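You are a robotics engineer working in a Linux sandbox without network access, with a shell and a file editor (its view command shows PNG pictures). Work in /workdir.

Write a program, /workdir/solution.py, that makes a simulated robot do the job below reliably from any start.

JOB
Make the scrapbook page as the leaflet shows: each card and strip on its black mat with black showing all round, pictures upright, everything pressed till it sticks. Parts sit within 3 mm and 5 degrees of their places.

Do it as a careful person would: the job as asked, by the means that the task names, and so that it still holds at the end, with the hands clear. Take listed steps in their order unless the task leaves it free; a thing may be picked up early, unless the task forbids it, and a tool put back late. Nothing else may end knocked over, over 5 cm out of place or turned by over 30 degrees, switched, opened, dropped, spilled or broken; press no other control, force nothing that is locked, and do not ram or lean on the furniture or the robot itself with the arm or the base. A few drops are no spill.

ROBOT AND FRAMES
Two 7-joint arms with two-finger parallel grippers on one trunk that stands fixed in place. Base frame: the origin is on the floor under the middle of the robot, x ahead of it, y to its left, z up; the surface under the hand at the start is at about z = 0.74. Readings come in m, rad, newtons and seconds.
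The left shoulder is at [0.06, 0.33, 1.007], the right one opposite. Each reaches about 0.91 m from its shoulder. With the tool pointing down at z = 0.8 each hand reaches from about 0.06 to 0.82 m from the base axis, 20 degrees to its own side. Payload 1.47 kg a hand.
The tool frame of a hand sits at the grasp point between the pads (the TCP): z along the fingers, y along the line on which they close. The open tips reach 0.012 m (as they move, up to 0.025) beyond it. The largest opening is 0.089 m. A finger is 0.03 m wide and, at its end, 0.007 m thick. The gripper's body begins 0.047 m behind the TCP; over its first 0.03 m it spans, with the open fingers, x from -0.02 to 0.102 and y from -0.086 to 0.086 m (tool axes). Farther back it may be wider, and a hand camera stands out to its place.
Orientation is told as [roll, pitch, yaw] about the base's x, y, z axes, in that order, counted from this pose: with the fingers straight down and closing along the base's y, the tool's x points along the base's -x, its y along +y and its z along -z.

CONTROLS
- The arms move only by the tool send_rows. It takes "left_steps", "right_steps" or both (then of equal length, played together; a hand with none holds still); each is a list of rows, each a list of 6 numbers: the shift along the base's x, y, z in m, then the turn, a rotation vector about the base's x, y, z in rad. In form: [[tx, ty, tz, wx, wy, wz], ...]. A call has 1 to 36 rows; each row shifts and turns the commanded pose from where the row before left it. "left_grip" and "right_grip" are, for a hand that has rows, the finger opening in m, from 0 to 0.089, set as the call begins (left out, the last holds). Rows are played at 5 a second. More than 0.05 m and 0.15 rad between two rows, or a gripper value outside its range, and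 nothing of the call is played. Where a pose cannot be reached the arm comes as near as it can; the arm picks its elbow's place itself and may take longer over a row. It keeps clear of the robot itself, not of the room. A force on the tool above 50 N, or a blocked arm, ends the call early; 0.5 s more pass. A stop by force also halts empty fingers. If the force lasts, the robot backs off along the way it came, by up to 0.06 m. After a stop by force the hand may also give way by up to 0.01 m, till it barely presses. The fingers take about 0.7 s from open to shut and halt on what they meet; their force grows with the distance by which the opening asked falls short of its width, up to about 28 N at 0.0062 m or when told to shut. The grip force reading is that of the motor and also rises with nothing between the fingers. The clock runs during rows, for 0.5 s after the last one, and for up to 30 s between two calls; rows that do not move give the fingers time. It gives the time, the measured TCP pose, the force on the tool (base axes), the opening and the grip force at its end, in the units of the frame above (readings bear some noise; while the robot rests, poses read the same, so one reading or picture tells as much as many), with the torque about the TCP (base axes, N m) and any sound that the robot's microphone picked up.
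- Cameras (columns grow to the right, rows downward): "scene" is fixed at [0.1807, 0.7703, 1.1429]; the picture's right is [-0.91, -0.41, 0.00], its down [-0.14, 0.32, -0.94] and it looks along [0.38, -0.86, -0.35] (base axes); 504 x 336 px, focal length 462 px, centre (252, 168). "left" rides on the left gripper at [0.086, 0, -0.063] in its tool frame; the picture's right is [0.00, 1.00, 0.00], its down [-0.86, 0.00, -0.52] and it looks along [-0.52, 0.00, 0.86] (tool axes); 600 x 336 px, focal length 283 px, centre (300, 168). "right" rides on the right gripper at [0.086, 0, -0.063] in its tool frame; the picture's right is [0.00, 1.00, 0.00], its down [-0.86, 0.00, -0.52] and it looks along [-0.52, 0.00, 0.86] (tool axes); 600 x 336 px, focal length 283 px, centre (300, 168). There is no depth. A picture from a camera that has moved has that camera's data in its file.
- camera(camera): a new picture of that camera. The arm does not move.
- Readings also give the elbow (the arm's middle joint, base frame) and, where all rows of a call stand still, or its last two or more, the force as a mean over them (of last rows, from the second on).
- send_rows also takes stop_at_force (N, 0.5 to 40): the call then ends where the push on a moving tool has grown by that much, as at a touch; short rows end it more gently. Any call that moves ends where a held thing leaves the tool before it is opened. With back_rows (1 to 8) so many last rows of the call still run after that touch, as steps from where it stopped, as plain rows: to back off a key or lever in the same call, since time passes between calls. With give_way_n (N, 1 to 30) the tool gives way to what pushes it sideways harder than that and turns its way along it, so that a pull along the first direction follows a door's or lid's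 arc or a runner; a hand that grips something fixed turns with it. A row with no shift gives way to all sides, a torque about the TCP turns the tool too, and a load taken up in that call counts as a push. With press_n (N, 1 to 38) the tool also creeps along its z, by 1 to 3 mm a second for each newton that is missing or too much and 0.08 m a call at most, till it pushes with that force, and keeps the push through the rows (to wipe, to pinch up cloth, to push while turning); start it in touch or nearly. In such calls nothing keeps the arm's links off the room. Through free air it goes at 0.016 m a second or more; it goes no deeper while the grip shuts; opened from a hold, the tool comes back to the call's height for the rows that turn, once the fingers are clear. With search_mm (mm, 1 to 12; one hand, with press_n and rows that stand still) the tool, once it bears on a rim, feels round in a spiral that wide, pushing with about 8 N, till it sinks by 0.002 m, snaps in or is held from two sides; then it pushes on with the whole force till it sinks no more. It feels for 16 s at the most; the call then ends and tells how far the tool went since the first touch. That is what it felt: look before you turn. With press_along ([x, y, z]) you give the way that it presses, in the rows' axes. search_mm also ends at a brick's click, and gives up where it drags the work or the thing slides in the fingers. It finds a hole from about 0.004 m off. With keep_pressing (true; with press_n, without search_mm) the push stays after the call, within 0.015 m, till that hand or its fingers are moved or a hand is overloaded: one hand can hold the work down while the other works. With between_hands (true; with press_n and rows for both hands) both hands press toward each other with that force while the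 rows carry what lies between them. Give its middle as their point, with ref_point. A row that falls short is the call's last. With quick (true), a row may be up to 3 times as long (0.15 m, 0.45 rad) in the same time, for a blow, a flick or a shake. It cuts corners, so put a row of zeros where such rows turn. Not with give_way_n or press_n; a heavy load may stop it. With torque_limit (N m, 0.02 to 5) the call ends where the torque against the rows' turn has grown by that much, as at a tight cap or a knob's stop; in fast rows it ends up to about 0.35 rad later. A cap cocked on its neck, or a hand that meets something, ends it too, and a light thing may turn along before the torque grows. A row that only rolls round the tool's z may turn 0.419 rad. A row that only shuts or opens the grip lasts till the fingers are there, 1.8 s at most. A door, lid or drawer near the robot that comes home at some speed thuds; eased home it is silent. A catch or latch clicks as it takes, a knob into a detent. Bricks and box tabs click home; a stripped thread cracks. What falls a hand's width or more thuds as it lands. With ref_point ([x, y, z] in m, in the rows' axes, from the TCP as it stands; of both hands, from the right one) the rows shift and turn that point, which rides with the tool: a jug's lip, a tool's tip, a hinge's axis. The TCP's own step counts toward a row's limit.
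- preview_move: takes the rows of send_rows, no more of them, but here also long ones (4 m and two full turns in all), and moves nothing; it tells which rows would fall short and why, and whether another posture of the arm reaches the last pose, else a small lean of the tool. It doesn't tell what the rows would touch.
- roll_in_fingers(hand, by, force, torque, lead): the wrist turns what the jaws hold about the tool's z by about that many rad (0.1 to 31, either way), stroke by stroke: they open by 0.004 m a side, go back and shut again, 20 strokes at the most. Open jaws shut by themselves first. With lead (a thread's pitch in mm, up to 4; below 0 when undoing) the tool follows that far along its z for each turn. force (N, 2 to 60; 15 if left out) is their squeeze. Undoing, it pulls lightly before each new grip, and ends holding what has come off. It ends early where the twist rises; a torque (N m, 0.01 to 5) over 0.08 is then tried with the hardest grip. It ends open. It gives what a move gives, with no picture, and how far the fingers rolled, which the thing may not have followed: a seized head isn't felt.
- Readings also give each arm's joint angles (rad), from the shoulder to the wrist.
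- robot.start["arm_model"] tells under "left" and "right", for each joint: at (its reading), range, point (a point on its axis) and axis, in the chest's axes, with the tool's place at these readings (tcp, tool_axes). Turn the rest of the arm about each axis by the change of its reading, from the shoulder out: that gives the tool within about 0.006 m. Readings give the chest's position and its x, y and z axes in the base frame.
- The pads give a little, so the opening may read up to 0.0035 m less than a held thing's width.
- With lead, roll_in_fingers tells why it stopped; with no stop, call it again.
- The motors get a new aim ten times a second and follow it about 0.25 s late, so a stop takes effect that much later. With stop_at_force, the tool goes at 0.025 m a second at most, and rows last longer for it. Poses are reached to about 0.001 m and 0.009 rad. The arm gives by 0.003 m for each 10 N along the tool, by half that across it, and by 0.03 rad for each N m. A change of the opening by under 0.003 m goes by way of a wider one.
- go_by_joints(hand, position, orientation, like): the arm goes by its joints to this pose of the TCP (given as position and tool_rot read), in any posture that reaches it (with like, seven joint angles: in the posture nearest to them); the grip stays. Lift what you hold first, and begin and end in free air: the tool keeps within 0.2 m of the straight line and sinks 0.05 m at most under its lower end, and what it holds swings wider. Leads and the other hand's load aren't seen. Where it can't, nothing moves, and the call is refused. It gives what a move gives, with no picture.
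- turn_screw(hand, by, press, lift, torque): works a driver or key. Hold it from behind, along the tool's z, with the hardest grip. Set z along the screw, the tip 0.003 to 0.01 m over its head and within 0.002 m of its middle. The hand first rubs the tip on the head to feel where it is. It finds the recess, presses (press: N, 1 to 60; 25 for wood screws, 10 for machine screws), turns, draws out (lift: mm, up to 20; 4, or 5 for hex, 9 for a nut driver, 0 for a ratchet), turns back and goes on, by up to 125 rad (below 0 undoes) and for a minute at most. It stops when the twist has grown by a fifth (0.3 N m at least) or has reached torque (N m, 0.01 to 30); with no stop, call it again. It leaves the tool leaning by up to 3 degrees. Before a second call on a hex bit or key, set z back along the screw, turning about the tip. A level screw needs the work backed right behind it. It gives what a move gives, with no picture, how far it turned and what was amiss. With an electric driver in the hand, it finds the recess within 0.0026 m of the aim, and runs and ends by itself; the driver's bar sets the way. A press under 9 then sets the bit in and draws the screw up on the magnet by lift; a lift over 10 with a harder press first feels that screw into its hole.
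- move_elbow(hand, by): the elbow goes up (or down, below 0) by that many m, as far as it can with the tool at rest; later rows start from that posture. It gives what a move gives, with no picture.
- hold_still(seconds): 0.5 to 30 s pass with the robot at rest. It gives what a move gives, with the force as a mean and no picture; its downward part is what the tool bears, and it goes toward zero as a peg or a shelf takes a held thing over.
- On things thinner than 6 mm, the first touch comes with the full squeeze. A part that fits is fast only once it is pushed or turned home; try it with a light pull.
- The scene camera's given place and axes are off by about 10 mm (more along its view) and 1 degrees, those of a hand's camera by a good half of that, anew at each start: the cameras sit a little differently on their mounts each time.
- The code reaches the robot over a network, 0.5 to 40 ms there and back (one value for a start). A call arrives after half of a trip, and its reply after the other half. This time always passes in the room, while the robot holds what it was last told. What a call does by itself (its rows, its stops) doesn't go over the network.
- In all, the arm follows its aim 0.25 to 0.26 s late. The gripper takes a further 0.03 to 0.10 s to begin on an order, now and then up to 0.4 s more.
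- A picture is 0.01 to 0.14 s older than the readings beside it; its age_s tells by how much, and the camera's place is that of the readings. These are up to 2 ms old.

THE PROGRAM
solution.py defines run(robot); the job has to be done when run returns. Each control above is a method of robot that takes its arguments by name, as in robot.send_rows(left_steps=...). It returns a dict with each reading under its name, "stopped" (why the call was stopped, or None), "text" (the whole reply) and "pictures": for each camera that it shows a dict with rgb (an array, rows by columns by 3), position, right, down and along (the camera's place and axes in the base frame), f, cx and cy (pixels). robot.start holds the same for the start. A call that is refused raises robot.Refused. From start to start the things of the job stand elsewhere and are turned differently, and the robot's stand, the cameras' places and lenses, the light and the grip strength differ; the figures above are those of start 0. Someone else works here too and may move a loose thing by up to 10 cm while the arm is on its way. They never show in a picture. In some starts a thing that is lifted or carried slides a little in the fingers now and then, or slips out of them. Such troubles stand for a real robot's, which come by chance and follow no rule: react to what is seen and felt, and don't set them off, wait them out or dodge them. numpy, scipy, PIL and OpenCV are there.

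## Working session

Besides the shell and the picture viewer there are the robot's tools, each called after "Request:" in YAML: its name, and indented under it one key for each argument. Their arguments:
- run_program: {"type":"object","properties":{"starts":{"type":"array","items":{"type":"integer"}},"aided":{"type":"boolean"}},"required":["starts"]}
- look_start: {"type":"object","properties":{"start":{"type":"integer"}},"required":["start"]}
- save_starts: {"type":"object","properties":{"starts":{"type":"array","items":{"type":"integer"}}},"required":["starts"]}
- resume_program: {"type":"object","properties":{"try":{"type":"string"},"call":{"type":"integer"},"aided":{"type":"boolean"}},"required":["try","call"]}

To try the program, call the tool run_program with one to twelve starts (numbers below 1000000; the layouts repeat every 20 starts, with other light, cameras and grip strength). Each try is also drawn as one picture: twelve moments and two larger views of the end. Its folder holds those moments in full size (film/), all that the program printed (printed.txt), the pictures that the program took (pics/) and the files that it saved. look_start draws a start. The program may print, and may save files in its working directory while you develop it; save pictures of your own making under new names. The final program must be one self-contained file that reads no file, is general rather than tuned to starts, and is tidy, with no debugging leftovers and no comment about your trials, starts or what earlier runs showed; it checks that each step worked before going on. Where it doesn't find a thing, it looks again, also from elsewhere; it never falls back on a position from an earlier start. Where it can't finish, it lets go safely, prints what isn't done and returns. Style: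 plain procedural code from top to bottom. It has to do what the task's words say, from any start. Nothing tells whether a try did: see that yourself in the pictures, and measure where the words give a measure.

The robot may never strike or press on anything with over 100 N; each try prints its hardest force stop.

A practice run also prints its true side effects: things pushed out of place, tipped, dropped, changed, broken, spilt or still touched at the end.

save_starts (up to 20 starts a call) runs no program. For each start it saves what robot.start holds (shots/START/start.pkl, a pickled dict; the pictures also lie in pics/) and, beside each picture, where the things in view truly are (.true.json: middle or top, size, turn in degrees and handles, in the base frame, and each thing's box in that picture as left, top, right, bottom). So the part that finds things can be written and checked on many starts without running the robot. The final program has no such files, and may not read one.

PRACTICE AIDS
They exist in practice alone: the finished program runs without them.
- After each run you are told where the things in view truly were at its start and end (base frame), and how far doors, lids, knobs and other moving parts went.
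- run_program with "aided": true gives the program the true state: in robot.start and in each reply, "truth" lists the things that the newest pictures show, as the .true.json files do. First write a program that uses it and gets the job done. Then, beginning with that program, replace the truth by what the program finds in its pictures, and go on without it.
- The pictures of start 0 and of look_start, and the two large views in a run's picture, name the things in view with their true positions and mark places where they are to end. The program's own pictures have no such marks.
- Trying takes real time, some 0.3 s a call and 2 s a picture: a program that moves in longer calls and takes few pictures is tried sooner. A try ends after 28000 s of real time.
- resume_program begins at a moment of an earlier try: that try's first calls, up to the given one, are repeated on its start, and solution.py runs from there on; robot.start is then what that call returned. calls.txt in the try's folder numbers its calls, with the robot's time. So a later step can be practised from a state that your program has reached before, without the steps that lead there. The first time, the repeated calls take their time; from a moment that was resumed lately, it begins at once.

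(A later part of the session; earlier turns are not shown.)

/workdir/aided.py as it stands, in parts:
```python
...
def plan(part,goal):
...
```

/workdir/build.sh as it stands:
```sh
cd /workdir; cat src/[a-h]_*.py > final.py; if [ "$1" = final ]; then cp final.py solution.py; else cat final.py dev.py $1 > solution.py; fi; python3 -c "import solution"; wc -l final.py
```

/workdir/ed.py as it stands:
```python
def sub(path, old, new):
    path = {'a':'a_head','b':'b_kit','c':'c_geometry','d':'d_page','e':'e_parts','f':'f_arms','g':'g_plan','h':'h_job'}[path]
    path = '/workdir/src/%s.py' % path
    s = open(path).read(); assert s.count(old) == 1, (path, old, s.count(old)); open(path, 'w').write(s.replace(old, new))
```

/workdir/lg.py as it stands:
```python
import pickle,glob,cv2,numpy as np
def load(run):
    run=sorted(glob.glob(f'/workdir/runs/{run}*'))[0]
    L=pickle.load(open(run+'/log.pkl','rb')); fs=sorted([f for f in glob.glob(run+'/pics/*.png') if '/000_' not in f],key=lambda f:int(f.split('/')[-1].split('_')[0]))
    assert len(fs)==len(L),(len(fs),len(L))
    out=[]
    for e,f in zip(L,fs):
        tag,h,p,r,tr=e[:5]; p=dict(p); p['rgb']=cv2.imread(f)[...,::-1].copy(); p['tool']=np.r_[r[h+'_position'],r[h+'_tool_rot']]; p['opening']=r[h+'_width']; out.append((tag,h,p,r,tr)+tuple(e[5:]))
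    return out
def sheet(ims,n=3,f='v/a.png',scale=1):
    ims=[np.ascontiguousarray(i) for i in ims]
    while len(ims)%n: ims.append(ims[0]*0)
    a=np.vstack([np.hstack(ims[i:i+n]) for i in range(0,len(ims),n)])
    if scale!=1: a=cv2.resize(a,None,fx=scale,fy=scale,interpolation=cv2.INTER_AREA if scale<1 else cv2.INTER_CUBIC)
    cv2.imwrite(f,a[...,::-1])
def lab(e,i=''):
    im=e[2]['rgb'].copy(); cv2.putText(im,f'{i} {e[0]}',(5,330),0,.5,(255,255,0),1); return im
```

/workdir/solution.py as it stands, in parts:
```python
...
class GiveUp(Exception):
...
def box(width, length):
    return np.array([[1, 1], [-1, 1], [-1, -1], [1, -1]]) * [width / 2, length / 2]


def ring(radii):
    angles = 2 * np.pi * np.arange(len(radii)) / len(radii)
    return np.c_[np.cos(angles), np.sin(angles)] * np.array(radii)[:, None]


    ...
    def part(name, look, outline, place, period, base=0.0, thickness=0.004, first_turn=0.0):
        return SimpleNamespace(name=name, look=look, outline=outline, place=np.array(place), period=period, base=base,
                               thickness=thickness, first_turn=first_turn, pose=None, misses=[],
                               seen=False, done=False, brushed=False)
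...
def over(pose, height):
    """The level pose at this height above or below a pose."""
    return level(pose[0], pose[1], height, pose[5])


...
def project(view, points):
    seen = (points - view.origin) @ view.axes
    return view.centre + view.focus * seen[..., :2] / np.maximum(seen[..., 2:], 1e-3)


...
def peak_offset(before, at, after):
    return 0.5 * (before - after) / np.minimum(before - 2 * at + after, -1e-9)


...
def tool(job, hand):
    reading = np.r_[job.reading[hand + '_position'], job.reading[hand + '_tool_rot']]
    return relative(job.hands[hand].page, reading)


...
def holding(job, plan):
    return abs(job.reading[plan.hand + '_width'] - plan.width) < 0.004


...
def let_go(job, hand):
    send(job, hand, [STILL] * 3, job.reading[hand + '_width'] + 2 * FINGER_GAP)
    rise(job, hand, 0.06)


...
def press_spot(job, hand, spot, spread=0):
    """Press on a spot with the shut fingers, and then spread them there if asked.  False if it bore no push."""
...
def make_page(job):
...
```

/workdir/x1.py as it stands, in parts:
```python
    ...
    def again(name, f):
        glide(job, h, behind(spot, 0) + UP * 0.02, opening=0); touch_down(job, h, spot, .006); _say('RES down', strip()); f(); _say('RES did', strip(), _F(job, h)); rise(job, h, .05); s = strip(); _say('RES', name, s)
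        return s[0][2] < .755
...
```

```bash
cd /workdir; cat src/h_job.py
```

```text
# ---------------------------------------------------------------- getting to know the scene

def photo(job, hand, picture=None):
    """A hand camera's picture, taken once the arm has come to rest, with the pose and opening of its fingers."""
    if picture is None:
        job.reading = job.robot.hold_still(seconds=0.6)
        picture = job.robot.camera(camera=hand)['pictures'][hand]
    return dict(picture, tool=np.r_[job.reading[hand + '_position'], job.reading[hand + '_tool_rot']],
                opening=job.reading[hand + '_width'])


def look(job, hand, track=False, masked=True):
    """A new view in the page's frame.  With `track` it first updates the page's pose; None if the page is not there."""
    arm = job.hands[hand]
    picture = photo(job, hand)
    view = make_view(picture, arm.mount)
    page = track_page(view, arm.page, arm.mosaic) if track else arm.page
    if page is None:
        return None
    arm.page = over(page, arm.page[2])
    if not masked:
        view.clear[:] = 1
    view.origin, view.axes = (view.origin - page[:3]) @ axes_of(page), axes_of(page).T @ view.axes
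    return view


def find_page(job):
    """Find the page roughly: in the first pictures, or else from other places."""
    views = [make_view(photo(job, hand, job.reading['pictures'][hand]), np.zeros(7)) for hand in SIDE]
    page = spot_page(views, TABLE_Z + PAGE_OVER_TABLE)
    for hand, u in (('left', -0.05), ('right', -0.05), ('left', 0.05), ('right', 0.05)):
        if page is None:
            come_over(job, hand, level(u, 0, 0.3, SIDE[hand] * QUARTER), WIDEST)
            views.append(make_view(photo(job, hand), np.zeros(7)))
            page = spot_page(views, TABLE_Z + PAGE_OVER_TABLE)
    for arm in job.hands.values():
        arm.page = arm.page if page is None else page
    return page is not None


def learn_page(job, hand):
    """Calibrate a hand's camera on the bare page, whose height the finger tips feel."""
    arm, side = job.hands[hand], SIDE[hand]
    for higher in (0, 0.02, 0.04):
        pictures = []
        for u, v, z, turns in ((0, -0.04, 0.18, 1), (0.03, 0, 0.16, 2), (-0.01, 0.05, 0.15, 3), (-0.03, 0.03, 0.10, 1)):
            come_over(job, hand, level(u, side * v, z + higher, side * turns * QUARTER), WIDEST)
            pictures.append(photo(job, hand))
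        glide(job, hand, level(u, side * v, 0.06, side * QUARTER), opening=0)
        if not touch_down(job, hand, level(u, side * v, 0, side * QUARTER), 0.012):
            continue
        arm.page = compose(arm.page, level(0, 0, tool(job, hand)[2] - tip_depth(0) + TOUCH_SINK))
        rise(job, hand, 0.06)
        found = calibrate(pictures, arm.page)
        if found is not None:
            arm.mount, arm.page = found
            arm.mosaic = learn_mosaic([make_view(picture, arm.mount) for picture in pictures], arm.page)
            return True
    return False


def refind_page(job, hand):
    """Find the page again from high over it, in case the board has been moved."""
    arm = job.hands[hand]
    rise(job, hand, 0.11)
    for v, z in ((0, 0.18), (0.06, 0.26), (-0.06, 0.26)):
        glide(job, hand, level(-0.02, v, z, SIDE[hand] * QUARTER))
        view = make_view(photo(job, hand), arm.mount)
        page = track_page(view, arm.page, arm.mosaic)
        rough = spot_page([view], arm.page[2]) if page is None else None
        if rough is not None:
            rough = register_page(view, rough, np.array([0.02, 0.02, 0.001, 1e-5, 1e-5, 0.05]))
            page = track_page(view, rough, arm.mosaic)
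        if page is not None:
            moves = {name: relative(arm.page, other.page) for name, other in job.hands.items()}
            for name, other in job.hands.items():
                other.page = over(compose(page, moves[name]), other.page[2])
            return True
    return False


def vantage(job, spot, height, yaws):
    """A hand and a pose from which its camera has this spot in clear view, or None."""
    for back in (0, 0.05, 0.1):
        for yaw in yaws:
            for hand in sorted(SIDE, key=lambda hand: stretch(job, hand, level(*spot[:2], 0))[0]):
                pose = compose(level(spot[0] - back, spot[1], height, yaw), level(0.01, 0, 0))
                if reachable(job, hand, pose):
                    return hand, pose
    return None


def search(job, wanted):
    """Look for parts that are not accounted for: round the first one's last place, then all over the board."""
    spots = [wanted[0].pose[:2]] * 2 if wanted[0].pose is not None else []
    spots += [(0, v) for v in (0.28, -0.28, 0.28, -0.28, 0.1, -0.1, 0.45, -0.42)]
    spots += [(-0.17, v) for v in (0.25, 0, -0.25)]
    for number, spot in enumerate(spots):
        outward = QUARTER if spot[1] > 0 else -QUARTER
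        repeats = sum(np.array_equal(spot, other) for other in spots[:number])
        choice = vantage(job, spot, 0.19, [outward, -outward, np.pi][repeats:])
        if all(part.seen for part in wanted) or choice is None:
            continue
        come_over(job, *choice, WIDEST)
        view = look(job, choice[0])
        for part in wanted:
            if not part.seen:
                near = level(*spot, RISER_OVER_PAGE - 0.002, part.first_turn if part.pose is None else part.pose[5])
                spreads = (LYING, TILTED) if len(wanted) == 1 else (LYING,)
                pose = locate(part, [apart(view, part, job.parts)], near, 0.17, np.pi, spreads)
                if pose is not None:
                    part.pose, part.seen = pose, True
    return all(part.seen for part in wanted)


# ---------------------------------------------------------------- handling one part

def radius(part):
    return np.linalg.norm(part.outline, axis=1).max()


def backing(job, part):
    """The black mat or strip on which a part belongs, or None."""
    return next((other for other in job.parts if other.base < part.base and (other.place == part.place).all()), None)


def aim(job, part):
    """Where to lay a part: its place or, on a backing, halfway to where that really lies."""
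    place, under = level(*part.place, part.base), backing(job, part)
    if under is not None:
        place[:2], place[5] = (place[:2] + under.pose[:2]) / 2, wrap(under.pose[5], np.pi) / 2
    return place


def misplacement(job, part):
    """How far a part's worst corner lies from its place or from the middle of its backing."""
    if abs(part.pose[2] - part.base) > 0.003 or np.abs(part.pose[3:5]).max() > 0.04:
        return np.inf
    corners = flat(box(*np.maximum(np.ptp(part.outline, axis=0), 0.05)))
    places, under = [level(*part.place, part.base)], backing(job, part)
    if under is not None:
        places.append(level(*under.pose[:2], part.base, wrap(under.pose[5], np.pi)))
    return max(np.linalg.norm(to_world(over(part.pose, part.base), corners) - to_world(place, corners), axis=1).max()
               for place in places)


def holding(job, plan):
    return abs(job.reading[plan.hand + '_width'] - plan.width) < 0.004


def note_brushed(job, part, tips, width):
    """Mark the finished parts that a stray part or the fingers taking it may loosen, to press them again."""
    points = np.vstack([finger_soles(tips, width), to_world(part.pose, outline_pieces(part)[0])])
    for other in job.parts:
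        if other.done and (other.place != part.place).any():
            outline = np.float32(to_world(other.pose, flat(other.outline))[:, :2] * 1000)
            if max(cv2.pointPolygonTest(outline, (x, y), True) for x, y, _ in points * 1000) > -2:
                for layer in job.parts:
                    layer.brushed |= layer.done and (layer.place == other.place).all()


def straddle(job, part, plan, grip):
    """Let the open fingers down on both sides of a part.  False if they do not get there."""
    hand, opening = plan.hand, plan.width + 2 * FINGER_GAP
    ready, goal = behind(grip.tips + grip.out * (grip.bite + 0.004), opening), behind(grip.tips, plan.width)
    glide(job, hand, ready + UP * 0.008, opening=opening)
    settle(job, hand, ready, radius(part) / 3)
    if np.linalg.norm(tool(job, hand)[:2] - ready[:2]) > FINGER_GAP:
        return False
    for enough in (0.0008, 0.002):
        glide(job, hand, goal - grip.out * 0.002 * grip.grounded, 0.001, stop_at_force=2)
        if (tool(job, hand) - goal) @ grip.out < enough:
            return True
    return False


def inspect(job, part, hand):
    """Measure a loose part under the hand from two heights.  True if it lies otherwise than was thought."""
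    views = [look(job, hand)]
    glide(job, hand, over(tool(job, hand), max(height_map(job, part).max(), part.pose[2] + 0.015) + 0.04))
    views.append(look(job, hand))
    pose = locate(part, [apart(view, part, job.parts) for view in views], part.pose, 0.02, 0.2, (LYING, TILTED))
    part.seen = pose is not None
    if pose is None:
        return True
    change, part.pose = relative(part.pose, pose), pose
    return (np.abs(change) > [0.008, 0.008, 0.005, 0.08, 0.08, 0.1]).any()


def pick(job, part, plan):
    """Take a part, if a close look finds it as planned.  Gives its pose in the tool's frame, or None."""
    hand = plan.hand
    arrived = come_over(job, hand, lookout(plan.tips), WIDEST)
    if arrived and inspect(job, part, hand) and part.seen:
        return None
    part.misses.append(plan.number)
    if not arrived or not part.seen:
        return None
    pose, heights = part.pose, height_map(job, part)
    grip = grip_at(part, pose, plan.hold, heights)
    note_brushed(job, part, grip.tips, plan.width)
    if not straddle(job, part, plan, grip):
        return None
    send(job, hand, [STILL] * 4, plan.width - SQUEEZE)
    held = relative(tool(job, hand), pose)
    held[1] = relative(plan.hold.pose, np.zeros(6))[1]
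    if holding(job, plan):
        lowest = to_world(pose, flat(part.outline))[:, 2].min()
        rise(job, hand, tool(job, hand)[2] - lowest + heights.max() + CARRY_CLEARANCE)
    part.seen = False
    return held if holding(job, plan) else None


def release_pose(plan, held, heights):
    """The tool's pose at which a held part is let go: just over its goal, with the tips clear of what lies there."""
    pose = compose(plan.goal, relative(held, np.zeros(6)))
    tips = compose(pose, -UP * tip_depth(plan.width))
    return pose + UP * (0.001 + max(0, -headroom(heights, tips, plan.width)))


def carry(job, part, plan, held, heights):
    """Bring a held part close over its goal.  Gives the view from there, or None if it or the page is gone."""
    hand, release = plan.hand, release_pose(plan, held, heights)
    glide(job, hand, release + UP * (heights.max() + CARRY_CLEARANCE - plan.goal[2]))
    if holding(job, plan):
        glide(job, hand, release + UP * 0.004, 0.005, stop_at_force=3)
    return look(job, hand, track=True, masked=part.look == 'black') if holding(job, plan) else None


def lay(job, part, plan, held):
    """Carry a held part to its goal, measure it there against the page and let it down.  False if it was lost."""
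    hand, heights = plan.hand, height_map(job, part)
    view = carry(job, part, plan, held, heights)
    if view is None and holding(job, plan):
        refind_page(job, hand)
        view = carry(job, part, plan, held, heights)
    here = tool(job, hand)
    pose = view and locate(part, [view], compose(here, held), 0.015, 0.25, (HELD,), 0.4)
    held = held if pose is None else relative(here, pose)
    if holding(job, plan):
        release = release_pose(plan, held, heights)
        settle(job, hand, release + UP * 0.003, radius(part))
        glide(job, hand, release, 0.001, stop_at_force=2)
        settle(job, hand, release, radius(part))
    part.pose = compose(tool(job, hand), held)
    if holding(job, plan):
        part.pose[2:5], part.misses = plan.goal[2:5], []
    return holding(job, plan)


def let_go(job, hand):
    send(job, hand, [STILL] * 3, job.reading[hand + '_width'] + 2 * FINGER_GAP)
    rise(job, hand, 0.06)


def check(job, part, hand, stance):
    """Measure a part that should lie flat on the page."""
    part.seen = False
    for height in (0.085, 0.12):
        if not part.seen:
            glide(job, hand, over(stance, height), opening=WIDEST)
            view = look(job, hand, track=True)
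            pose = view and locate(part, [view], part.pose, 0.015, 0.2, (PLACED,))
            if pose is not None:
                part.pose, part.seen = pose, True


def stand_over(job, part):
    """Bring a hand over a part at its place.  Gives the hand, its pose for looking and the spots to press."""
    long = radius(part) > 0.1
    strained = {hand: stretch(job, hand, part.pose)[0] > REACH - 0.025 for hand in SIDE}
    for far, hand in product((0.07, 0.04), sorted(SIDE, key=lambda hand: (strained[hand], job.hands[hand].parked))):
        turns = sorted([QUARTER, -QUARTER], key=lambda turn: abs(wrap(turn - tool(job, hand)[5])))
        if part.outline is AEROPLANE:
            # Finger tips set aslant of its narrow body hide less of it.
            turns = [-QUARTER / 2, QUARTER / 2] + turns
        for turn in turns + ([] if long else [0, np.pi]):
            spots = [compose(over(part.pose, part.base), level(0, v, part.thickness, turn))
                     for v in ([0, far, -far] if long else [0])]
            stance = compose(spots[0], level(-0.035 * long, 0, 0))
            if all(reachable(job, hand, behind(spot, 0)) for spot in spots):
                if job.hands[hand].parked or abs(wrap(turn - tool(job, hand)[5])) > 0.5:
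                    come_over(job, hand, over(stance, 0.11), WIDEST)
                return hand, stance, spots
    raise GiveUp(f'no hand reaches the {part.name}')


def press_spot(job, hand, spot, spread=0):
    """Press on a spot with the shut fingers, and then spread them there if asked.  False if it bore no push."""
    goal = behind(spot, 0)
    glide(job, hand, goal + UP * 0.012, opening=0)
    send(job, hand, [STILL] * 3)
    glide(job, hand, goal + UP * 0.003, 0.004, stop_at_force=3)
    # The spot lies a little higher if the page's edge rests on a fence.
    return -0.0025 < push(job, hand, spread) - goal[2] < 0.006


def stays_down(job, part, hand):
    """Whether a part stays where it lies while the finger tips that have pressed it lift off."""
    for lift, enough in ((0.012, 0.4), (0.04, 0.8)):
        rise(job, hand, part.base + part.thickness + tip_depth(0) + lift)
        view = look(job, hand)
        pose, shares = fit_part(part, [view], part.pose, np.array(PLACED))
        if shares.max() < enough:
            return False
    return recognise(part, view, pose, True) is not None


def press(job, part):
    """Press a part down, a strip along its length, and measure it again.  False if that has to be repeated."""
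    hand, stance, spots = stand_over(job, part)
    before, pressed = part.pose, True
    for spot in spots:
        pressed = press_spot(job, hand, spot)
        for spread in (0.012, 0.024, 0.012):
            if stays_down(job, part, hand):
                break
            # It may cling to a finger tip: put it back, and rub the tips off it.
            press_spot(job, hand, spot, spread)
            pressed = False
        if not pressed:
            break
    rise(job, hand, 0.06)
    check(job, part, hand, stance)
    return pressed and np.linalg.norm(part.pose[:2] - before[:2]) < 0.0008


def take_handiest_mat(job, part):
    """The small mats are alike: give this place the one that is easiest to bring."""
    mats = [other for other in job.parts if other.name.endswith(' mat') and other.seen and not other.done]

    def cost(mat):
        plan = plan_move(job, mat, mat.pose, aim(job, part), height_map(job, mat))
        return np.inf if plan is None else plan.cost
    if any(mat is part for mat in mats):
        best = min(mats, key=cost)
        part.pose, best.pose = best.pose, part.pose


def mount_part(job, part, allowed):
    """Bring a part to its place and press it, however often it has to be found and laid again."""
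    part.done = False
    for attempt in range(16):
        if not part.seen and not search(job, [part]):
            raise GiveUp(f'the {part.name} is nowhere to be seen')
        limit = max(allowed, min(allowed + 0.0001 * attempt, 0.0024))
        if misplacement(job, part) < limit:
            if press(job, part) and misplacement(job, part) < limit + 0.0003:
                part.pose, part.done, part.brushed = over(part.pose, part.base), True, False
                return
            continue
        plan = plan_carry(job, part, aim(job, part))
        if plan is None:
            choice = vantage(job, part.pose, LOOK_HEIGHT, (QUARTER, -QUARTER, np.pi))
            if choice is None or attempt > 8:
                raise GiveUp(f'no hand can take the {part.name} to its place')
            come_over(job, *choice, WIDEST)
            inspect(job, part, choice[0])
            continue
        held = pick(job, part, plan)
        arrived = held is not None and lay(job, part, plan, held)
        let_go(job, plan.hand)
        if arrived:
            check(job, part, plan.hand, tool(job, plan.hand))
        if not part.seen:
            refind_page(job, plan.hand)
    raise GiveUp(f'the {part.name} will not stay in its place')


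# ---------------------------------------------------------------- the job

def look_over(job, parts):
    """Check finished parts again.  Pressing a card or band also presses the black part under it."""
    for part in parts:
        if not any(other.done and backing(job, other) is part for other in job.parts):
            check(job, part, *stand_over(job, part)[:2])
            if part.brushed or not part.seen or misplacement(job, part) > 0.003:
                mount_part(job, part, 0.0026)


def make_page(job):
    if not find_page(job) or not all(learn_page(job, hand) for hand in SIDE):
        raise GiveUp('the page cannot be made out')
    search(job, job.parts)
    job.risers = [riser_under(part) for part in job.parts if part.seen]
    for part in job.parts:
        take_handiest_mat(job, part)
        mount_part(job, part, 0.002)
        look_over(job, [other for other in job.parts if other.brushed])
    look_over(job, job.parts)


def clear_hands(job):
    """Set down whatever is still held, and take both hands away from the page."""
    for hand in sorted(SIDE, key=lambda hand: job.hands[hand].parked):
        if job.reading[hand + '_width'] > 0.01 and job.reading[hand + '_finger_force'] > 5:
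            glide(job, hand, over(tool(job, hand), 0), 0.003, stop_at_force=3)
            let_go(job, hand)
        park(job, hand)


def run(robot):
    hands = {hand: SimpleNamespace(page=level(0.48, 0, TABLE_Z + PAGE_OVER_TABLE), mount=np.zeros(7), mosaic=None,
                                   parked=False) for hand in SIDE}
    job = SimpleNamespace(robot=robot, reading=robot.start, hands=hands, parts=kit(), risers=[])
    try:
        make_page(job)
    except (GiveUp, robot.Refused, ValueError) as trouble:
        print('Stopped:', trouble)
    clear_hands(job)
    missing = [part.name for part in job.parts if not part.done]
    print('Not done: ' + ', '.join(missing) if missing else 'The page is finished.')
```

```bash
cd /workdir; cat dev.py; cat l2.py; python3 l2.py 067_start43 155 159 163 193
```

```text
# ---- development hooks
import sys as _sys, pickle as _pickle, traceback as _tb, time as _time
_G = globals(); _LOG = []; _J = [None]; _TR = [None]
np.set_printoptions(precision=1, suppress=True, linewidth=200)
def _mm(p): return np.r_[p[:3] * 1000, np.degrees(p[3:])]
def _say(*a): print('%4.0f' % _J[0].reading['t'], *a)
def _wrap(name, after, before=None):
    f = _G[name]
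    def g(*a, **k):
        if before: before(*a, **k)
        r = f(*a, **k); after(r, *a, **k); return r
    _G[name] = g
def _truth(part, near):
    if not _TR[0]: return None
    pg = [t for t in _TR[0] if 'album' in t['name']]
    key = 'small black mat' if part.name.endswith(' mat') else part.name.split()[0]
    c = [t for t in _TR[0] if key in t['name']]
    if not pg or not c: return None
    P = level(*pg[0]['centre'][:2], .748, np.radians(pg[0]['yaw']) + QUARTER)
    ps = [(relative(P, level(*t['centre'][:2], t['centre'][2] - part.thickness / 2, np.radians(t['yaw']) + QUARTER)), t['tilt']) for t in c]
    p, tilt = min(ps, key=lambda p: np.linalg.norm(p[0][:2] - near[:2]))
    if part.name == 'star': p[:3] = to_world(p, np.array([-.0019, 0, 0]))
    return '%s%s' % (_mm(p)[[0, 1, 2, 5]], ' tilt %s' % tilt if tilt else '')
def photo(job, hand, picture=None):
    _J[0] = job; new = picture is None
    if new:
        job.reading = job.robot.hold_still(seconds=0.6); r = job.robot.camera(camera=hand); picture = r['pictures'][hand]; _TR[0] = r.get('truth')
    p = dict(picture, tool=np.r_[job.reading[hand + '_position'], job.reading[hand + '_tool_rot']], opening=job.reading[hand + '_width'])
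    if new:
        arm = job.hands[hand]
        _LOG.append((_sys._getframe(1).f_code.co_name if _sys._getframe(1).f_code.co_name != 'look' else _sys._getframe(3).f_code.co_name, hand,
                     {k: v for k, v in p.items() if k != 'rgb'}, arm.mount, arm.page, _TR[0], job.reading['t']))
        _pickle.dump(_LOG, open('log2.pkl', 'wb'))
    return p
def _sent(r, job, hand, rows, opening=None, **k):
    if r and 'as was asked' not in r: _say('   STOP', r[:60], _mm(tool(job, hand)))
    if 'sound' in job.reading['text']: _say('   SOUND', [l for l in job.reading['text'].split('\n') if 'sound' in l])
    if k.get('press_n', 0) > 3: _say('   pressing', job.reading[hand + '_ft_force'])
_wrap('send', _sent)
_wrap('look', lambda r, job, hand, track=False, **k: r is None and _say('   PAGE NOT TRACKED #%d' % (len(_LOG) - 1)))
_wrap('locate', lambda r, part, views, near, *a, **k: _say('  #%d' % (len(_LOG) - 1), _LOG[-1][0], part.name, None if r is None else _mm(r), '|', _truth(part, near if r is None else r) or '') if r is not None or _LOG[-1][0] != 'search' else None)
_wrap('plan_carry', lambda r, job, part, goal: _say(' plan', part.name, r and '%s %d%s%s cost %.1f tips %s %s' % (r.hand, r.number, ' LEAN%s' % r.hold.leans if r.hold.leans else '', ' CORNER' * r.hold.cornered, r.cost, _mm(r.tips), 'RELAY %s' % _mm(r.goal) if r.goal is not goal else '')))
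_wrap('pick', lambda r, job, part, plan: _say(' picked' if r is not None else ' PICK FAILED', job.reading[plan.hand + '_width'], job.reading[plan.hand + '_finger_force'], None if r is None else _mm(r)))
_wrap('lay', lambda r, job, part, plan, held: _say(' laid' if r else ' LOST', _mm(part.pose)[[0, 1, 5]], 'tip z %.1f' % ((tool(job, plan.hand)[2] - tip_depth(plan.width)) * 1e3), job.reading[plan.hand + '_ft_force']))
_wrap('check', lambda r, job, part, *a: _say(' check', part.name, part.seen, 'off %.1f' % (misplacement(job, part) * 1e3)))
_wrap('learn_page', lambda r, job, hand: _say('learn', hand, r, job.hands[hand].mount * 1e3, _mm(job.hands[hand].page)))
_wrap('refind_page', lambda r, job, hand: _say(' refind', r, _mm(job.hands[hand].page)))
_wrap('mount_part', lambda r, job, part, allowed: _say('== done', part.name, _mm(relative(level(*part.place, part.base), part.pose)) if part.pose is not None else ''))
def _settled(r, job, hand, goal, lever):
    _say('   settle', r, job.robot_calls if hasattr(job, 'robot_calls') else '', _mm(relative(goal, tool(job, hand)))[[0, 1, 2, 5]])
_wrap('settle', _settled)
_wrap('touch_down', lambda r, job, hand, spot, slack: _say('   touch', r, '%.1f' % ((tool(job, hand)[2] - behind(spot, 0)[2]) * 1e3)))
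_wrap('travel', lambda r, job, hand, goal: np.linalg.norm(tool(job, hand)[:3] - goal[:3]) > .004 and _say('   TRAVEL SHORT', _mm(goal), _mm(tool(job, hand))))
_run = run
def run(robot):
    out = _sys.stdout; _sys.stdout = open('out.txt', 'w', buffering=1)
    try: _run(robot)
    except Exception: _tb.print_exc(file=_sys.stdout); _tb.print_exc(file=out)
    _sys.stdout = out; print(open('out.txt').read().strip().split('\n')[-1])
_wrap('push', lambda r, job, hand, spread=0: _say('   pushed %.1f' % ((r - tip_depth(0)) * 1e3), spread, 'then %.1f' % ((tool(job, hand)[2] - tip_depth(0)) * 1e3)))
_fp = fit_part; _SH = [None]
def fit_part(*a, **k):
    r = _fp(*a, **k); _SH[:] = [_SH[-1], r[1]]; return r
_wrap('stays_down', lambda r, job, part, hand: _say('   stays' if r else '   CLINGS', '#%d' % (len(_LOG) - 1), part.name, '%.2f %.2f / %.2f %.2f' % (*_SH[0], *_SH[1]), '|', _truth(part, part.pose)))
import pickle,glob,cv2,numpy as np,sys
from lg import sheet
from final import *
np.set_printoptions(precision=1,suppress=True,linewidth=170)
def mm(p): return None if p is None else np.r_[p[:3]*1000,np.degrees(p[3:])]
def load2(run):
    run=sorted(glob.glob(f'/workdir/runs/{run}*'))[0]
    L=pickle.load(open(run+'/log2.pkl','rb')); fs=sorted([f for f in glob.glob(run+'/pics/*.png') if '/000_' not in f],key=lambda f:int(f.split('/')[-1].split('_')[0]))
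    if len(fs)!=len(L): L=L[:8]
    return [SimpleNamespace(tag=e[0],hand=e[1],pic=dict(e[2],rgb=cv2.imread(f)[...,::-1].copy()),mount=e[3],page=e[4],truth=e[5],t=e[6]) for e,f in zip(L,fs)]
def pview(e,page=None):
    v=make_view(e.pic,e.mount); pg=e.page if page is None else page
    v.origin,v.axes=(v.origin-pg[:3])@axes_of(pg),axes_of(pg).T@v.axes; return v
def draw(v,part,p,im=None,col=(255,255,0)):
    im=v.rgb.copy() if im is None else im
    cv2.polylines(im,[np.int32(project(v,to_world(p,flat(part.outline,part.thickness)))*16)],True,col,1,cv2.LINE_AA,4); return im
K={p.name.split()[0]:p for p in kit()}
if __name__=='__main__':
    L=load2(sys.argv[1]); ims=[]
    for i in map(int,sys.argv[2:]):
        im=np.clip(L[i].pic['rgb']*1.25,0,255).astype('u1'); cv2.putText(im,f'{i} {L[i].tag} {L[i].hand} {L[i].t:.0f}',(5,330),0,.6,(255,255,0),1); ims.append(im)
    sheet(ims,3,scale=.8 if len(ims)>3 else 1)
def tpose(e,part,near):
    pg=[t for t in e.truth if 'album' in t['name']]; key='small black mat' if part.name.endswith(' mat') else part.name.split()[0]
    ps=[level(*t['centre'][:2],t['centre'][2]-part.thickness/2,np.radians(t['yaw'])+QUARTER) for t in e.truth if key in t['name']]
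    ps=[relative(e.page,p) for p in ps]
    return min(ps,key=lambda p:np.linalg.norm(p[:2]-np.array(near[:2])))
def crop(v,part,p,others=(),gain=2.5,size=500):
    px=project(v,to_world(p,flat(part.outline,part.thickness))); px=np.clip(px,0,[599,335]); c=(px.min(0)+px.max(0))/2; h=np.ptp(px,axis=0).max()/2+18; s=size/(2*h)
    M=np.array([[s,0,size/2-s*c[0]],[0,s,size/2-s*c[1]]]); im=cv2.warpAffine(np.clip(v.rgb*float(gain),0,255).astype('u1'),M,(size,size),flags=cv2.INTER_CUBIC)
    for q,col in zip((p,)+tuple(others),((255,255,0),(0,255,255),(255,0,255))):
        if q is None: continue
        pts=project(v,to_world(q,flat(part.outline,part.thickness)))@M[:,:2].T+M[:,2]
        for a in pts: cv2.circle(im,tuple(map(int,a)),3,col,1)
    return im,M
```

View /workdir/v/a.png

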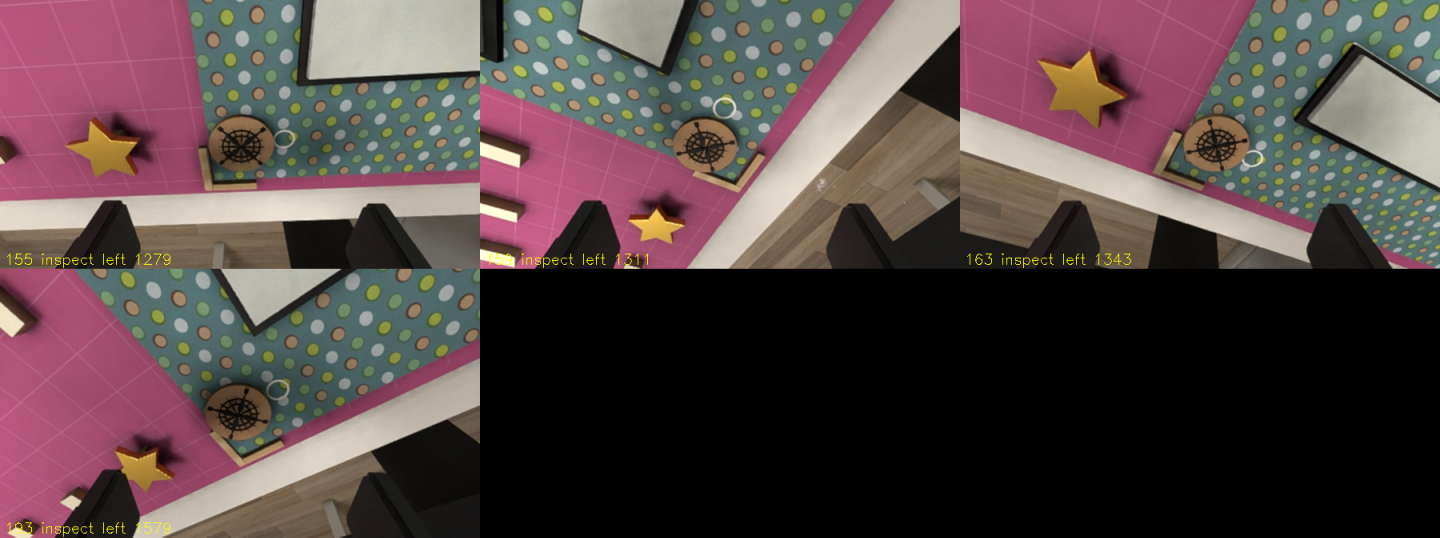

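```bash
cd /workdir; ls runs/067_start43; grep -n "" runs/067_start43/calls.txt | awk -F: '{print}' | grep -E " 12(7[0-9]|8[0-9])\.| 13(1[0-9]|2[0-2])\." | head -50; head -5 runs/067_start43/calls.txt
```

```text
calls.txt
film
film.png
log2.pkl
out.txt
pics
printed.txt
solution.py
1022:1022 1271.2 s send_rows
1023:1023 1272.3 s hold_still
1024:1024 1272.3 s camera
1025:1025 1274.9 s go_by_joints
1026:1026 1276.0 s send_rows
1027:1027 1277.1 s hold_still
1028:1028 1277.1 s camera
1029:1029 1278.0 s send_rows
1030:1030 1279.2 s hold_still
1031:1031 1279.2 s camera
1032:1032 1280.5 s send_rows
1033:1033 1281.8 s send_rows
1034:1034 1282.5 s send_rows
1035:1035 1283.2 s send_rows
1036:1036 1284.0 s send_rows
1037:1037 1284.7 s send_rows
1038:1038 1285.4 s send_rows
1039:1039 1286.9 s send_rows
1040:1040 1288.4 s send_rows
1056:1056 1310.8 s hold_still
1057:1057 1310.8 s camera
1058:1058 1312.1 s send_rows
1059:1059 1313.4 s send_rows
1060:1060 1314.4 s send_rows
1061:1061 1315.1 s send_rows
1062:1062 1315.8 s send_rows
1063:1063 1316.5 s send_rows
1064:1064 1317.2 s send_rows
1065:1065 1318.8 s send_rows
1066:1066 1320.8 s send_rows
1067:1067 1322.5 s send_rows
1 2.5 s go_by_joints
2 5.3 s go_by_joints
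3 6.4 s send_rows
4 7.5 s hold_still
5 7.5 s camera
```

```bash
cd /workdir; cat > zs.py <<'E'
import re,glob,sys,numpy as np
out=[]
for f in sorted(glob.glob('runs/058*/out.txt')+glob.glob('runs/062*/out.txt')+glob.glob('runs/067*/out.txt')):
    last={}
    for l in open(f):
        m=re.match(r'\s*(\d+)\s+#(\d+) (search|inspect|check) (.+?) \[(.*?)\] \|\s*(?:\[(.*?)\])?',l)
        if not m: continue
        p=np.array(m[5].split(),float); n=m[4]
        if m[3]=='inspect' and n in last and not n.endswith('mat'):
            t=np.array(m[6].split(),float) if m[6] else [np.nan]*4
            out.append((f[5:16],last[n][0],n,last[n][1][2],p[2],t[2]))
        last[n]=(m[3],p)
for kind in ('search','inspect','check'):
    for lo,hi in((-9,1.5),(1.5,5),(5,20)):
        d=np.array([o[4]-o[3] for o in out if o[1]==kind and lo<o[5]<=hi]); e=np.array([o[4]-o[5] for o in out if o[1]==kind and lo<o[5]<=hi])
        if len(d): print(kind,lo,hi,len(d),'change',np.percentile(d,[0,5,50,95,100]).round(1),'err',np.percentile(e,[0,5,50,95,100]).round(1))
E
python3 zs.py; grep -n "orange" runs/067_start69/out.txt | head -40; grep -n "PICK FAILED" -B4 runs/067_start69/out.txt | head -60
```

```text
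search -9 1.5 15 change [-5.2 -5.  -3.6 -2.  -0.2] err [-1.4 -1.2 -0.5  1.2  1.5]
search 1.5 5 13 change [-4.6 -3.8 -1.6  0.6  0.6] err [-2.3 -1.7 -0.1  1.1  1.3]
search 5 20 168 change [-1.4 -0.8  0.3  1.9  3.5] err [-2.4 -1.2 -0.1  0.6  0.9]
inspect -9 1.5 1 change [1.1 1.1 1.1 1.1 1.1] err [-0.3 -0.3 -0.3 -0.3 -0.3]
inspect 1.5 5 1 change [0.5 0.5 0.5 0.5 0.5] err [-0.8 -0.8 -0.8 -0.8 -0.8]
inspect 5 20 3 change [-0.3 -0.2  1.   2.   2.1] err [0.1 0.1 0.2 1.5 1.6]
check -9 1.5 13 change [-0.7 -0.7 -0.3  1.3  1.4] err [-0.6 -0.5  0.   1.5  1.6]
check 1.5 5 2 change [0.2 0.2 0.3 0.3 0.3] err [0.3 0.3 0.4 0.4 0.4]
check 5 20 1 change [6.5 6.5 6.5 6.5 6.5] err [-0.5 -0.5 -0.5 -0.5 -0.5]
17: 102   #10 search orange strip [ 40.2 190.2   5.9  -0.    0.   90. ] | [ 40. 190.   6.  90.]
231: 853  plan orange strip left 4 cost 11.5 tips [  75.2  190.2    3.4    0.     0.  -180. ] 
232: 863   #115 inspect orange strip [ 39.2 190.5   5.9  -0.    0.   90. ] | [ 39. 190.   6.  90.]
235: 874  DROP orange strip at 0.09 0.0147
237: 889   #117 search orange strip [ 40.9 172.2   3.6  -0.   -0.   80.9] | [ 42. 172.   4.  81.] tilt 7
238: 889  plan orange strip right 58 cost 19.7 tips [-47.9 186.5   1.    0.    0.   -9.1] 
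239: 901   #119 inspect orange strip None | [ 42. 172.   4.  81.] tilt 7
242: 918   #121 search orange strip [ 41.2 172.7   3.5  -0.   -0.   81. ] | [ 42. 172.   4.  81.] tilt 7
243: 918  plan orange strip right 58 cost 23.7 tips [-47.7 186.8   1.    0.    0.   -9. ] 
244: 930   #123 inspect orange strip None | [ 42. 172.   4.  81.] tilt 7
247: 946   #125 search orange strip [ 41.2 172.8   3.5  -0.   -0.   81. ] | [ 42. 172.   4.  81.] tilt 7
248: 946  plan orange strip right 34 cost 25.9 tips [  6.6 178.2   6.    0.    0.   -9. ] 
249: 959   #127 inspect orange strip [ 42.4 171.7   3.4   0.3  -0.   81.4] | [ 42. 172.   4.  81.] tilt 7
253: 983   #129 search orange strip [ 39.9 167.1   3.7  -0.9 -15.2  81.5] | [ 40. 166.   3.  82.] tilt 18
254: 983  plan orange strip left 2 LEAN0.5 cost 19.9 tips [ 74.5 161.8   3.4  -7.6   0.4 171.2] 
255: 992   #131 inspect orange strip [ 40.8 167.    4.3  -0.7 -15.3  81.7] | [ 40. 166.   3.  82.] tilt 18
258:1009   #132 carry orange strip [86.3 -1.5 13.   0.8 -0.8 -0. ] | [86. -1. 12.  0.] tilt 2
262:1022   #133 check orange strip [85.6  0.2  3.9 -0.1  0.  -0.2] | [86.  0.  4.  0.]
263:1022  check orange strip True off 1.0
266:1036    stays #135 orange strip 1.00 0.00 / 1.00 0.00 | [86.  0.  4.  0.]
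269:1048    stays #137 orange strip 1.00 0.00 / 1.00 0.00 | [86.  0.  4.  0.]
272:1060    stays #139 orange strip 0.35 1.00 / 0.87 1.00 | [86.  0.  4.  0.]
273:1062   #140 check orange strip [85.6  0.2  4.  -0.1  0.  -0.2] | [86.  0.  4.  0.]
274:1062  check orange strip True off 1.0
275:1062 == done orange strip [-0.4  0.2  0.   0.   0.  -0.2]
339:1284   #170 check orange strip [85.5  0.3  4.   0.   0.  -0.2] | [85.  0.  4.  0.]
340:1284  check orange strip True off 1.1
236- 882  refind True [430.7  39.5 747.8   0.    0.    0.1]
237- 889   #117 search orange strip [ 40.9 172.2   3.6  -0.   -0.   80.9] | [ 42. 172.   4.  81.] tilt 7
238- 889  plan orange strip right 58 cost 19.7 tips [-47.9 186.5   1.    0.    0.   -9.1] 
239- 901   #119 inspect orange strip None | [ 42. 172.   4.  81.] tilt 7
240: 901  PICK FAILED 0.0888 0.1 None
241- 908  refind True [430.6  41.3 748.    0.    0.    0.1]
242- 918   #121 search orange strip [ 41.2 172.7   3.5  -0.   -0.   81. ] | [ 42. 172.   4.  81.] tilt 7
243- 918  plan orange strip right 58 cost 23.7 tips [-47.7 186.8   1.    0.    0.   -9. ] 
244- 930   #123 inspect orange strip None | [ 42. 172.   4.  81.] tilt 7
245: 930  PICK FAILED 0.0888 0.0 None
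--
247- 946   #125 search orange strip [ 41.2 172.8   3.5  -0.   -0.   81. ] | [ 42. 172.   4.  81.] tilt 7
248- 946  plan orange strip right 34 cost 25.9 tips [  6.6 178.2   6.    0.    0.   -9. ] 
249- 959   #127 inspect orange strip [ 42.4 171.7   3.4   0.3  -0.   81.4] | [ 42. 172.   4.  81.] tilt 7
250- 962    settle True  [ 0.5 -0.1  0.6 -0. ]
251: 966  PICK FAILED 0.0156 0.0 None
```

```bash
cd /workdir; rm -rf src_v3; cp -r src src_v3; cat > e1.py <<'E'
from ed import sub
sub('h', "[0.008, 0.008, 0.005, 0.08, 0.08, 0.1]", "[0.008, 0.008, 0.0025, 0.08, 0.08, 0.1]")
sub('b', "def box(width, length):\n", 'def box(width, length):\n    """The outline of a rectangle about the origin."""\n')
sub('b', "def ring(radii):\n", 'def ring(radii):\n    """An outline with corners at these radii, evenly spaced round the origin."""\n')
sub('c', "def project(view, points):\n", 'def project(view, points):\n    """The pixels at which a view shows these points."""\n')
sub('c', "def peak_offset(before, at, after):\n", 'def peak_offset(before, at, after):\n    """How far from the middle one of three samples their peak lies."""\n')
sub('f', "def tool(job, hand):\n", 'def tool(job, hand):\n    """The TCP\'s pose at the last reading."""\n')
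sub('h', "def holding(job, plan):\n", 'def holding(job, plan):\n    """Whether the fingers are still kept apart by the part."""\n')
sub('h', "def let_go(job, hand):\n", 'def let_go(job, hand):\n    """Open the fingers a little and lift them clear."""\n')
sub('h', "def make_page(job):\n", 'def make_page(job):\n    """Get to know the page and the parts, mount each part in turn, and look everything over."""\n')
sub('h', """            press_spot(job, hand, spot, spread)
            pressed = False
""", """            print(f'The {part.name} was not seen to stay down; pressing it again.')
            press_spot(job, hand, spot, spread)
            pressed = False
""")
sub('h', """    part.seen = False
    return held if holding(job, plan) else None
""", """    part.seen = False
    if not holding(job, plan):
        print(f'The {part.name} did not come up with the fingers.')
        return None
    return held
""")
sub('h', """    if holding(job, plan):
        part.pose[2:5], part.misses = plan.goal[2:5], []
    return holding(job, plan)
""", """    if not holding(job, plan):
        print(f'The {part.name} slipped out of the fingers.')
        return False
    part.pose[2:5], part.misses = plan.goal[2:5], []
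    return True
""")
sub('h', "    return all(part.seen for part in wanted)\n\n\n# ---", "    return all(part.seen for part in wanted)\n\n\n# ---")
E
python3 e1.py; sh build.sh final; awk 'length>120' solution.py; grep -n -B3 "^# -----" solution.py | grep -v "^--" | head -80; grep -n -i -E "trial|start [0-9]|debug|earlier run|TODO|open\(|pickle" solution.py; python3 - <<'E'
import ast
t=ast.parse(open('/workdir/solution.py').read())
names={n.id for n in ast.walk(t) if isinstance(n,ast.Name) and isinstance(n.ctx,ast.Load)}
for n in t.body:
    if isinstance(n,(ast.FunctionDef,ast.ClassDef)) and n.name not in names: print('unused',n.name)
    if isinstance(n,ast.Assign):
        for x in n.targets:
            if isinstance(x,ast.Name) and x.id not in names: print('unused',x.id)
for f in ast.walk(t):
    if isinstance(f,ast.FunctionDef):
        st={n.id for n in ast.walk(f) if isinstance(n,ast.Name) and isinstance(n.ctx,ast.Store)}|{a.arg for a in f.args.args}
        ld={n.id for n in ast.walk(f) if isinstance(n,ast.Name) and isinstance(n.ctx,ast.Load)}
        if st-ld-{'_'}: print(f.name,st-ld)
E
```

```text
1217 final.py
22-    """The job cannot be taken further."""
23-
24-
25:# ---------------------------------------------------------------- the robot (metres, newtons)
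49-TILTED = (0.01, 0.01, 0.008, 0.2, 0.2, 0.1)
50-HELD = (0.005, 0.005, 0.001, 0.03, 0.03, 0.05)
51-
52:# ---------------------------------------------------------------- the kit and the leaflet (metres)
109-            part('compass', 'tan', ring([0.018] * 20), (-0.124, 0.110), QUARTER),
110-            part('star', 'gold', ring([0.020, 0.010] * 5), (-0.124, -0.110), whole / 5, thickness=0.005)]
111-
112:# ---------------------------------------------------------------- geometry
166-    return flat(np.stack(np.meshgrid(u, v, indexing='ij'), -1))
167-
168-
169:# ---------------------------------------------------------------- cameras
278-        return np.r_[np.sign(errors) * np.sqrt(np.log1p(errors ** 2)), change]
279-    return expected + spread * least_squares(costs, (start - expected) / spread, xtol=1e-4, ftol=1e-4).x
280-
281:# ---------------------------------------------------------------- seeing the page
392-        return None
393-    return page if (np.abs(misfit(view, page, marks)) < 1).mean() > 0.6 else None
394-
395:# ---------------------------------------------------------------- seeing the parts
523-                    return best
524-    return best
525-
526:# ---------------------------------------------------------------- moving the arms (poses in the page's frame)
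668-    send(job, hand, [-0.006 * way] * 2 + [0.004 * UP] * 2)
669-    return height
670-
671:# ---------------------------------------------------------------- choosing a grip
794-            best = first if best is None or first.cost < best.cost else best
795-    return best
796-
797:# ---------------------------------------------------------------- getting to know the scene
909-    return all(part.seen for part in wanted)
910-
911-
912:# ---------------------------------------------------------------- handling one part
1171-    raise GiveUp(f'the {part.name} will not stay in its place')
1172-
1173-
1174:# ---------------------------------------------------------------- the job
unused run
```

```bash
cd /workdir; for f in src/[c-h]_*.py; do sed -i '1i\\' $f; done; sh build.sh final; grep -n -B3 "^# -----" solution.py | grep -c '^[0-9]*-$'; md5sum solution.py
```

```text
1223 final.py
21
11f25d068e0ec1eb42712d4aa8d22799  solution.py
```

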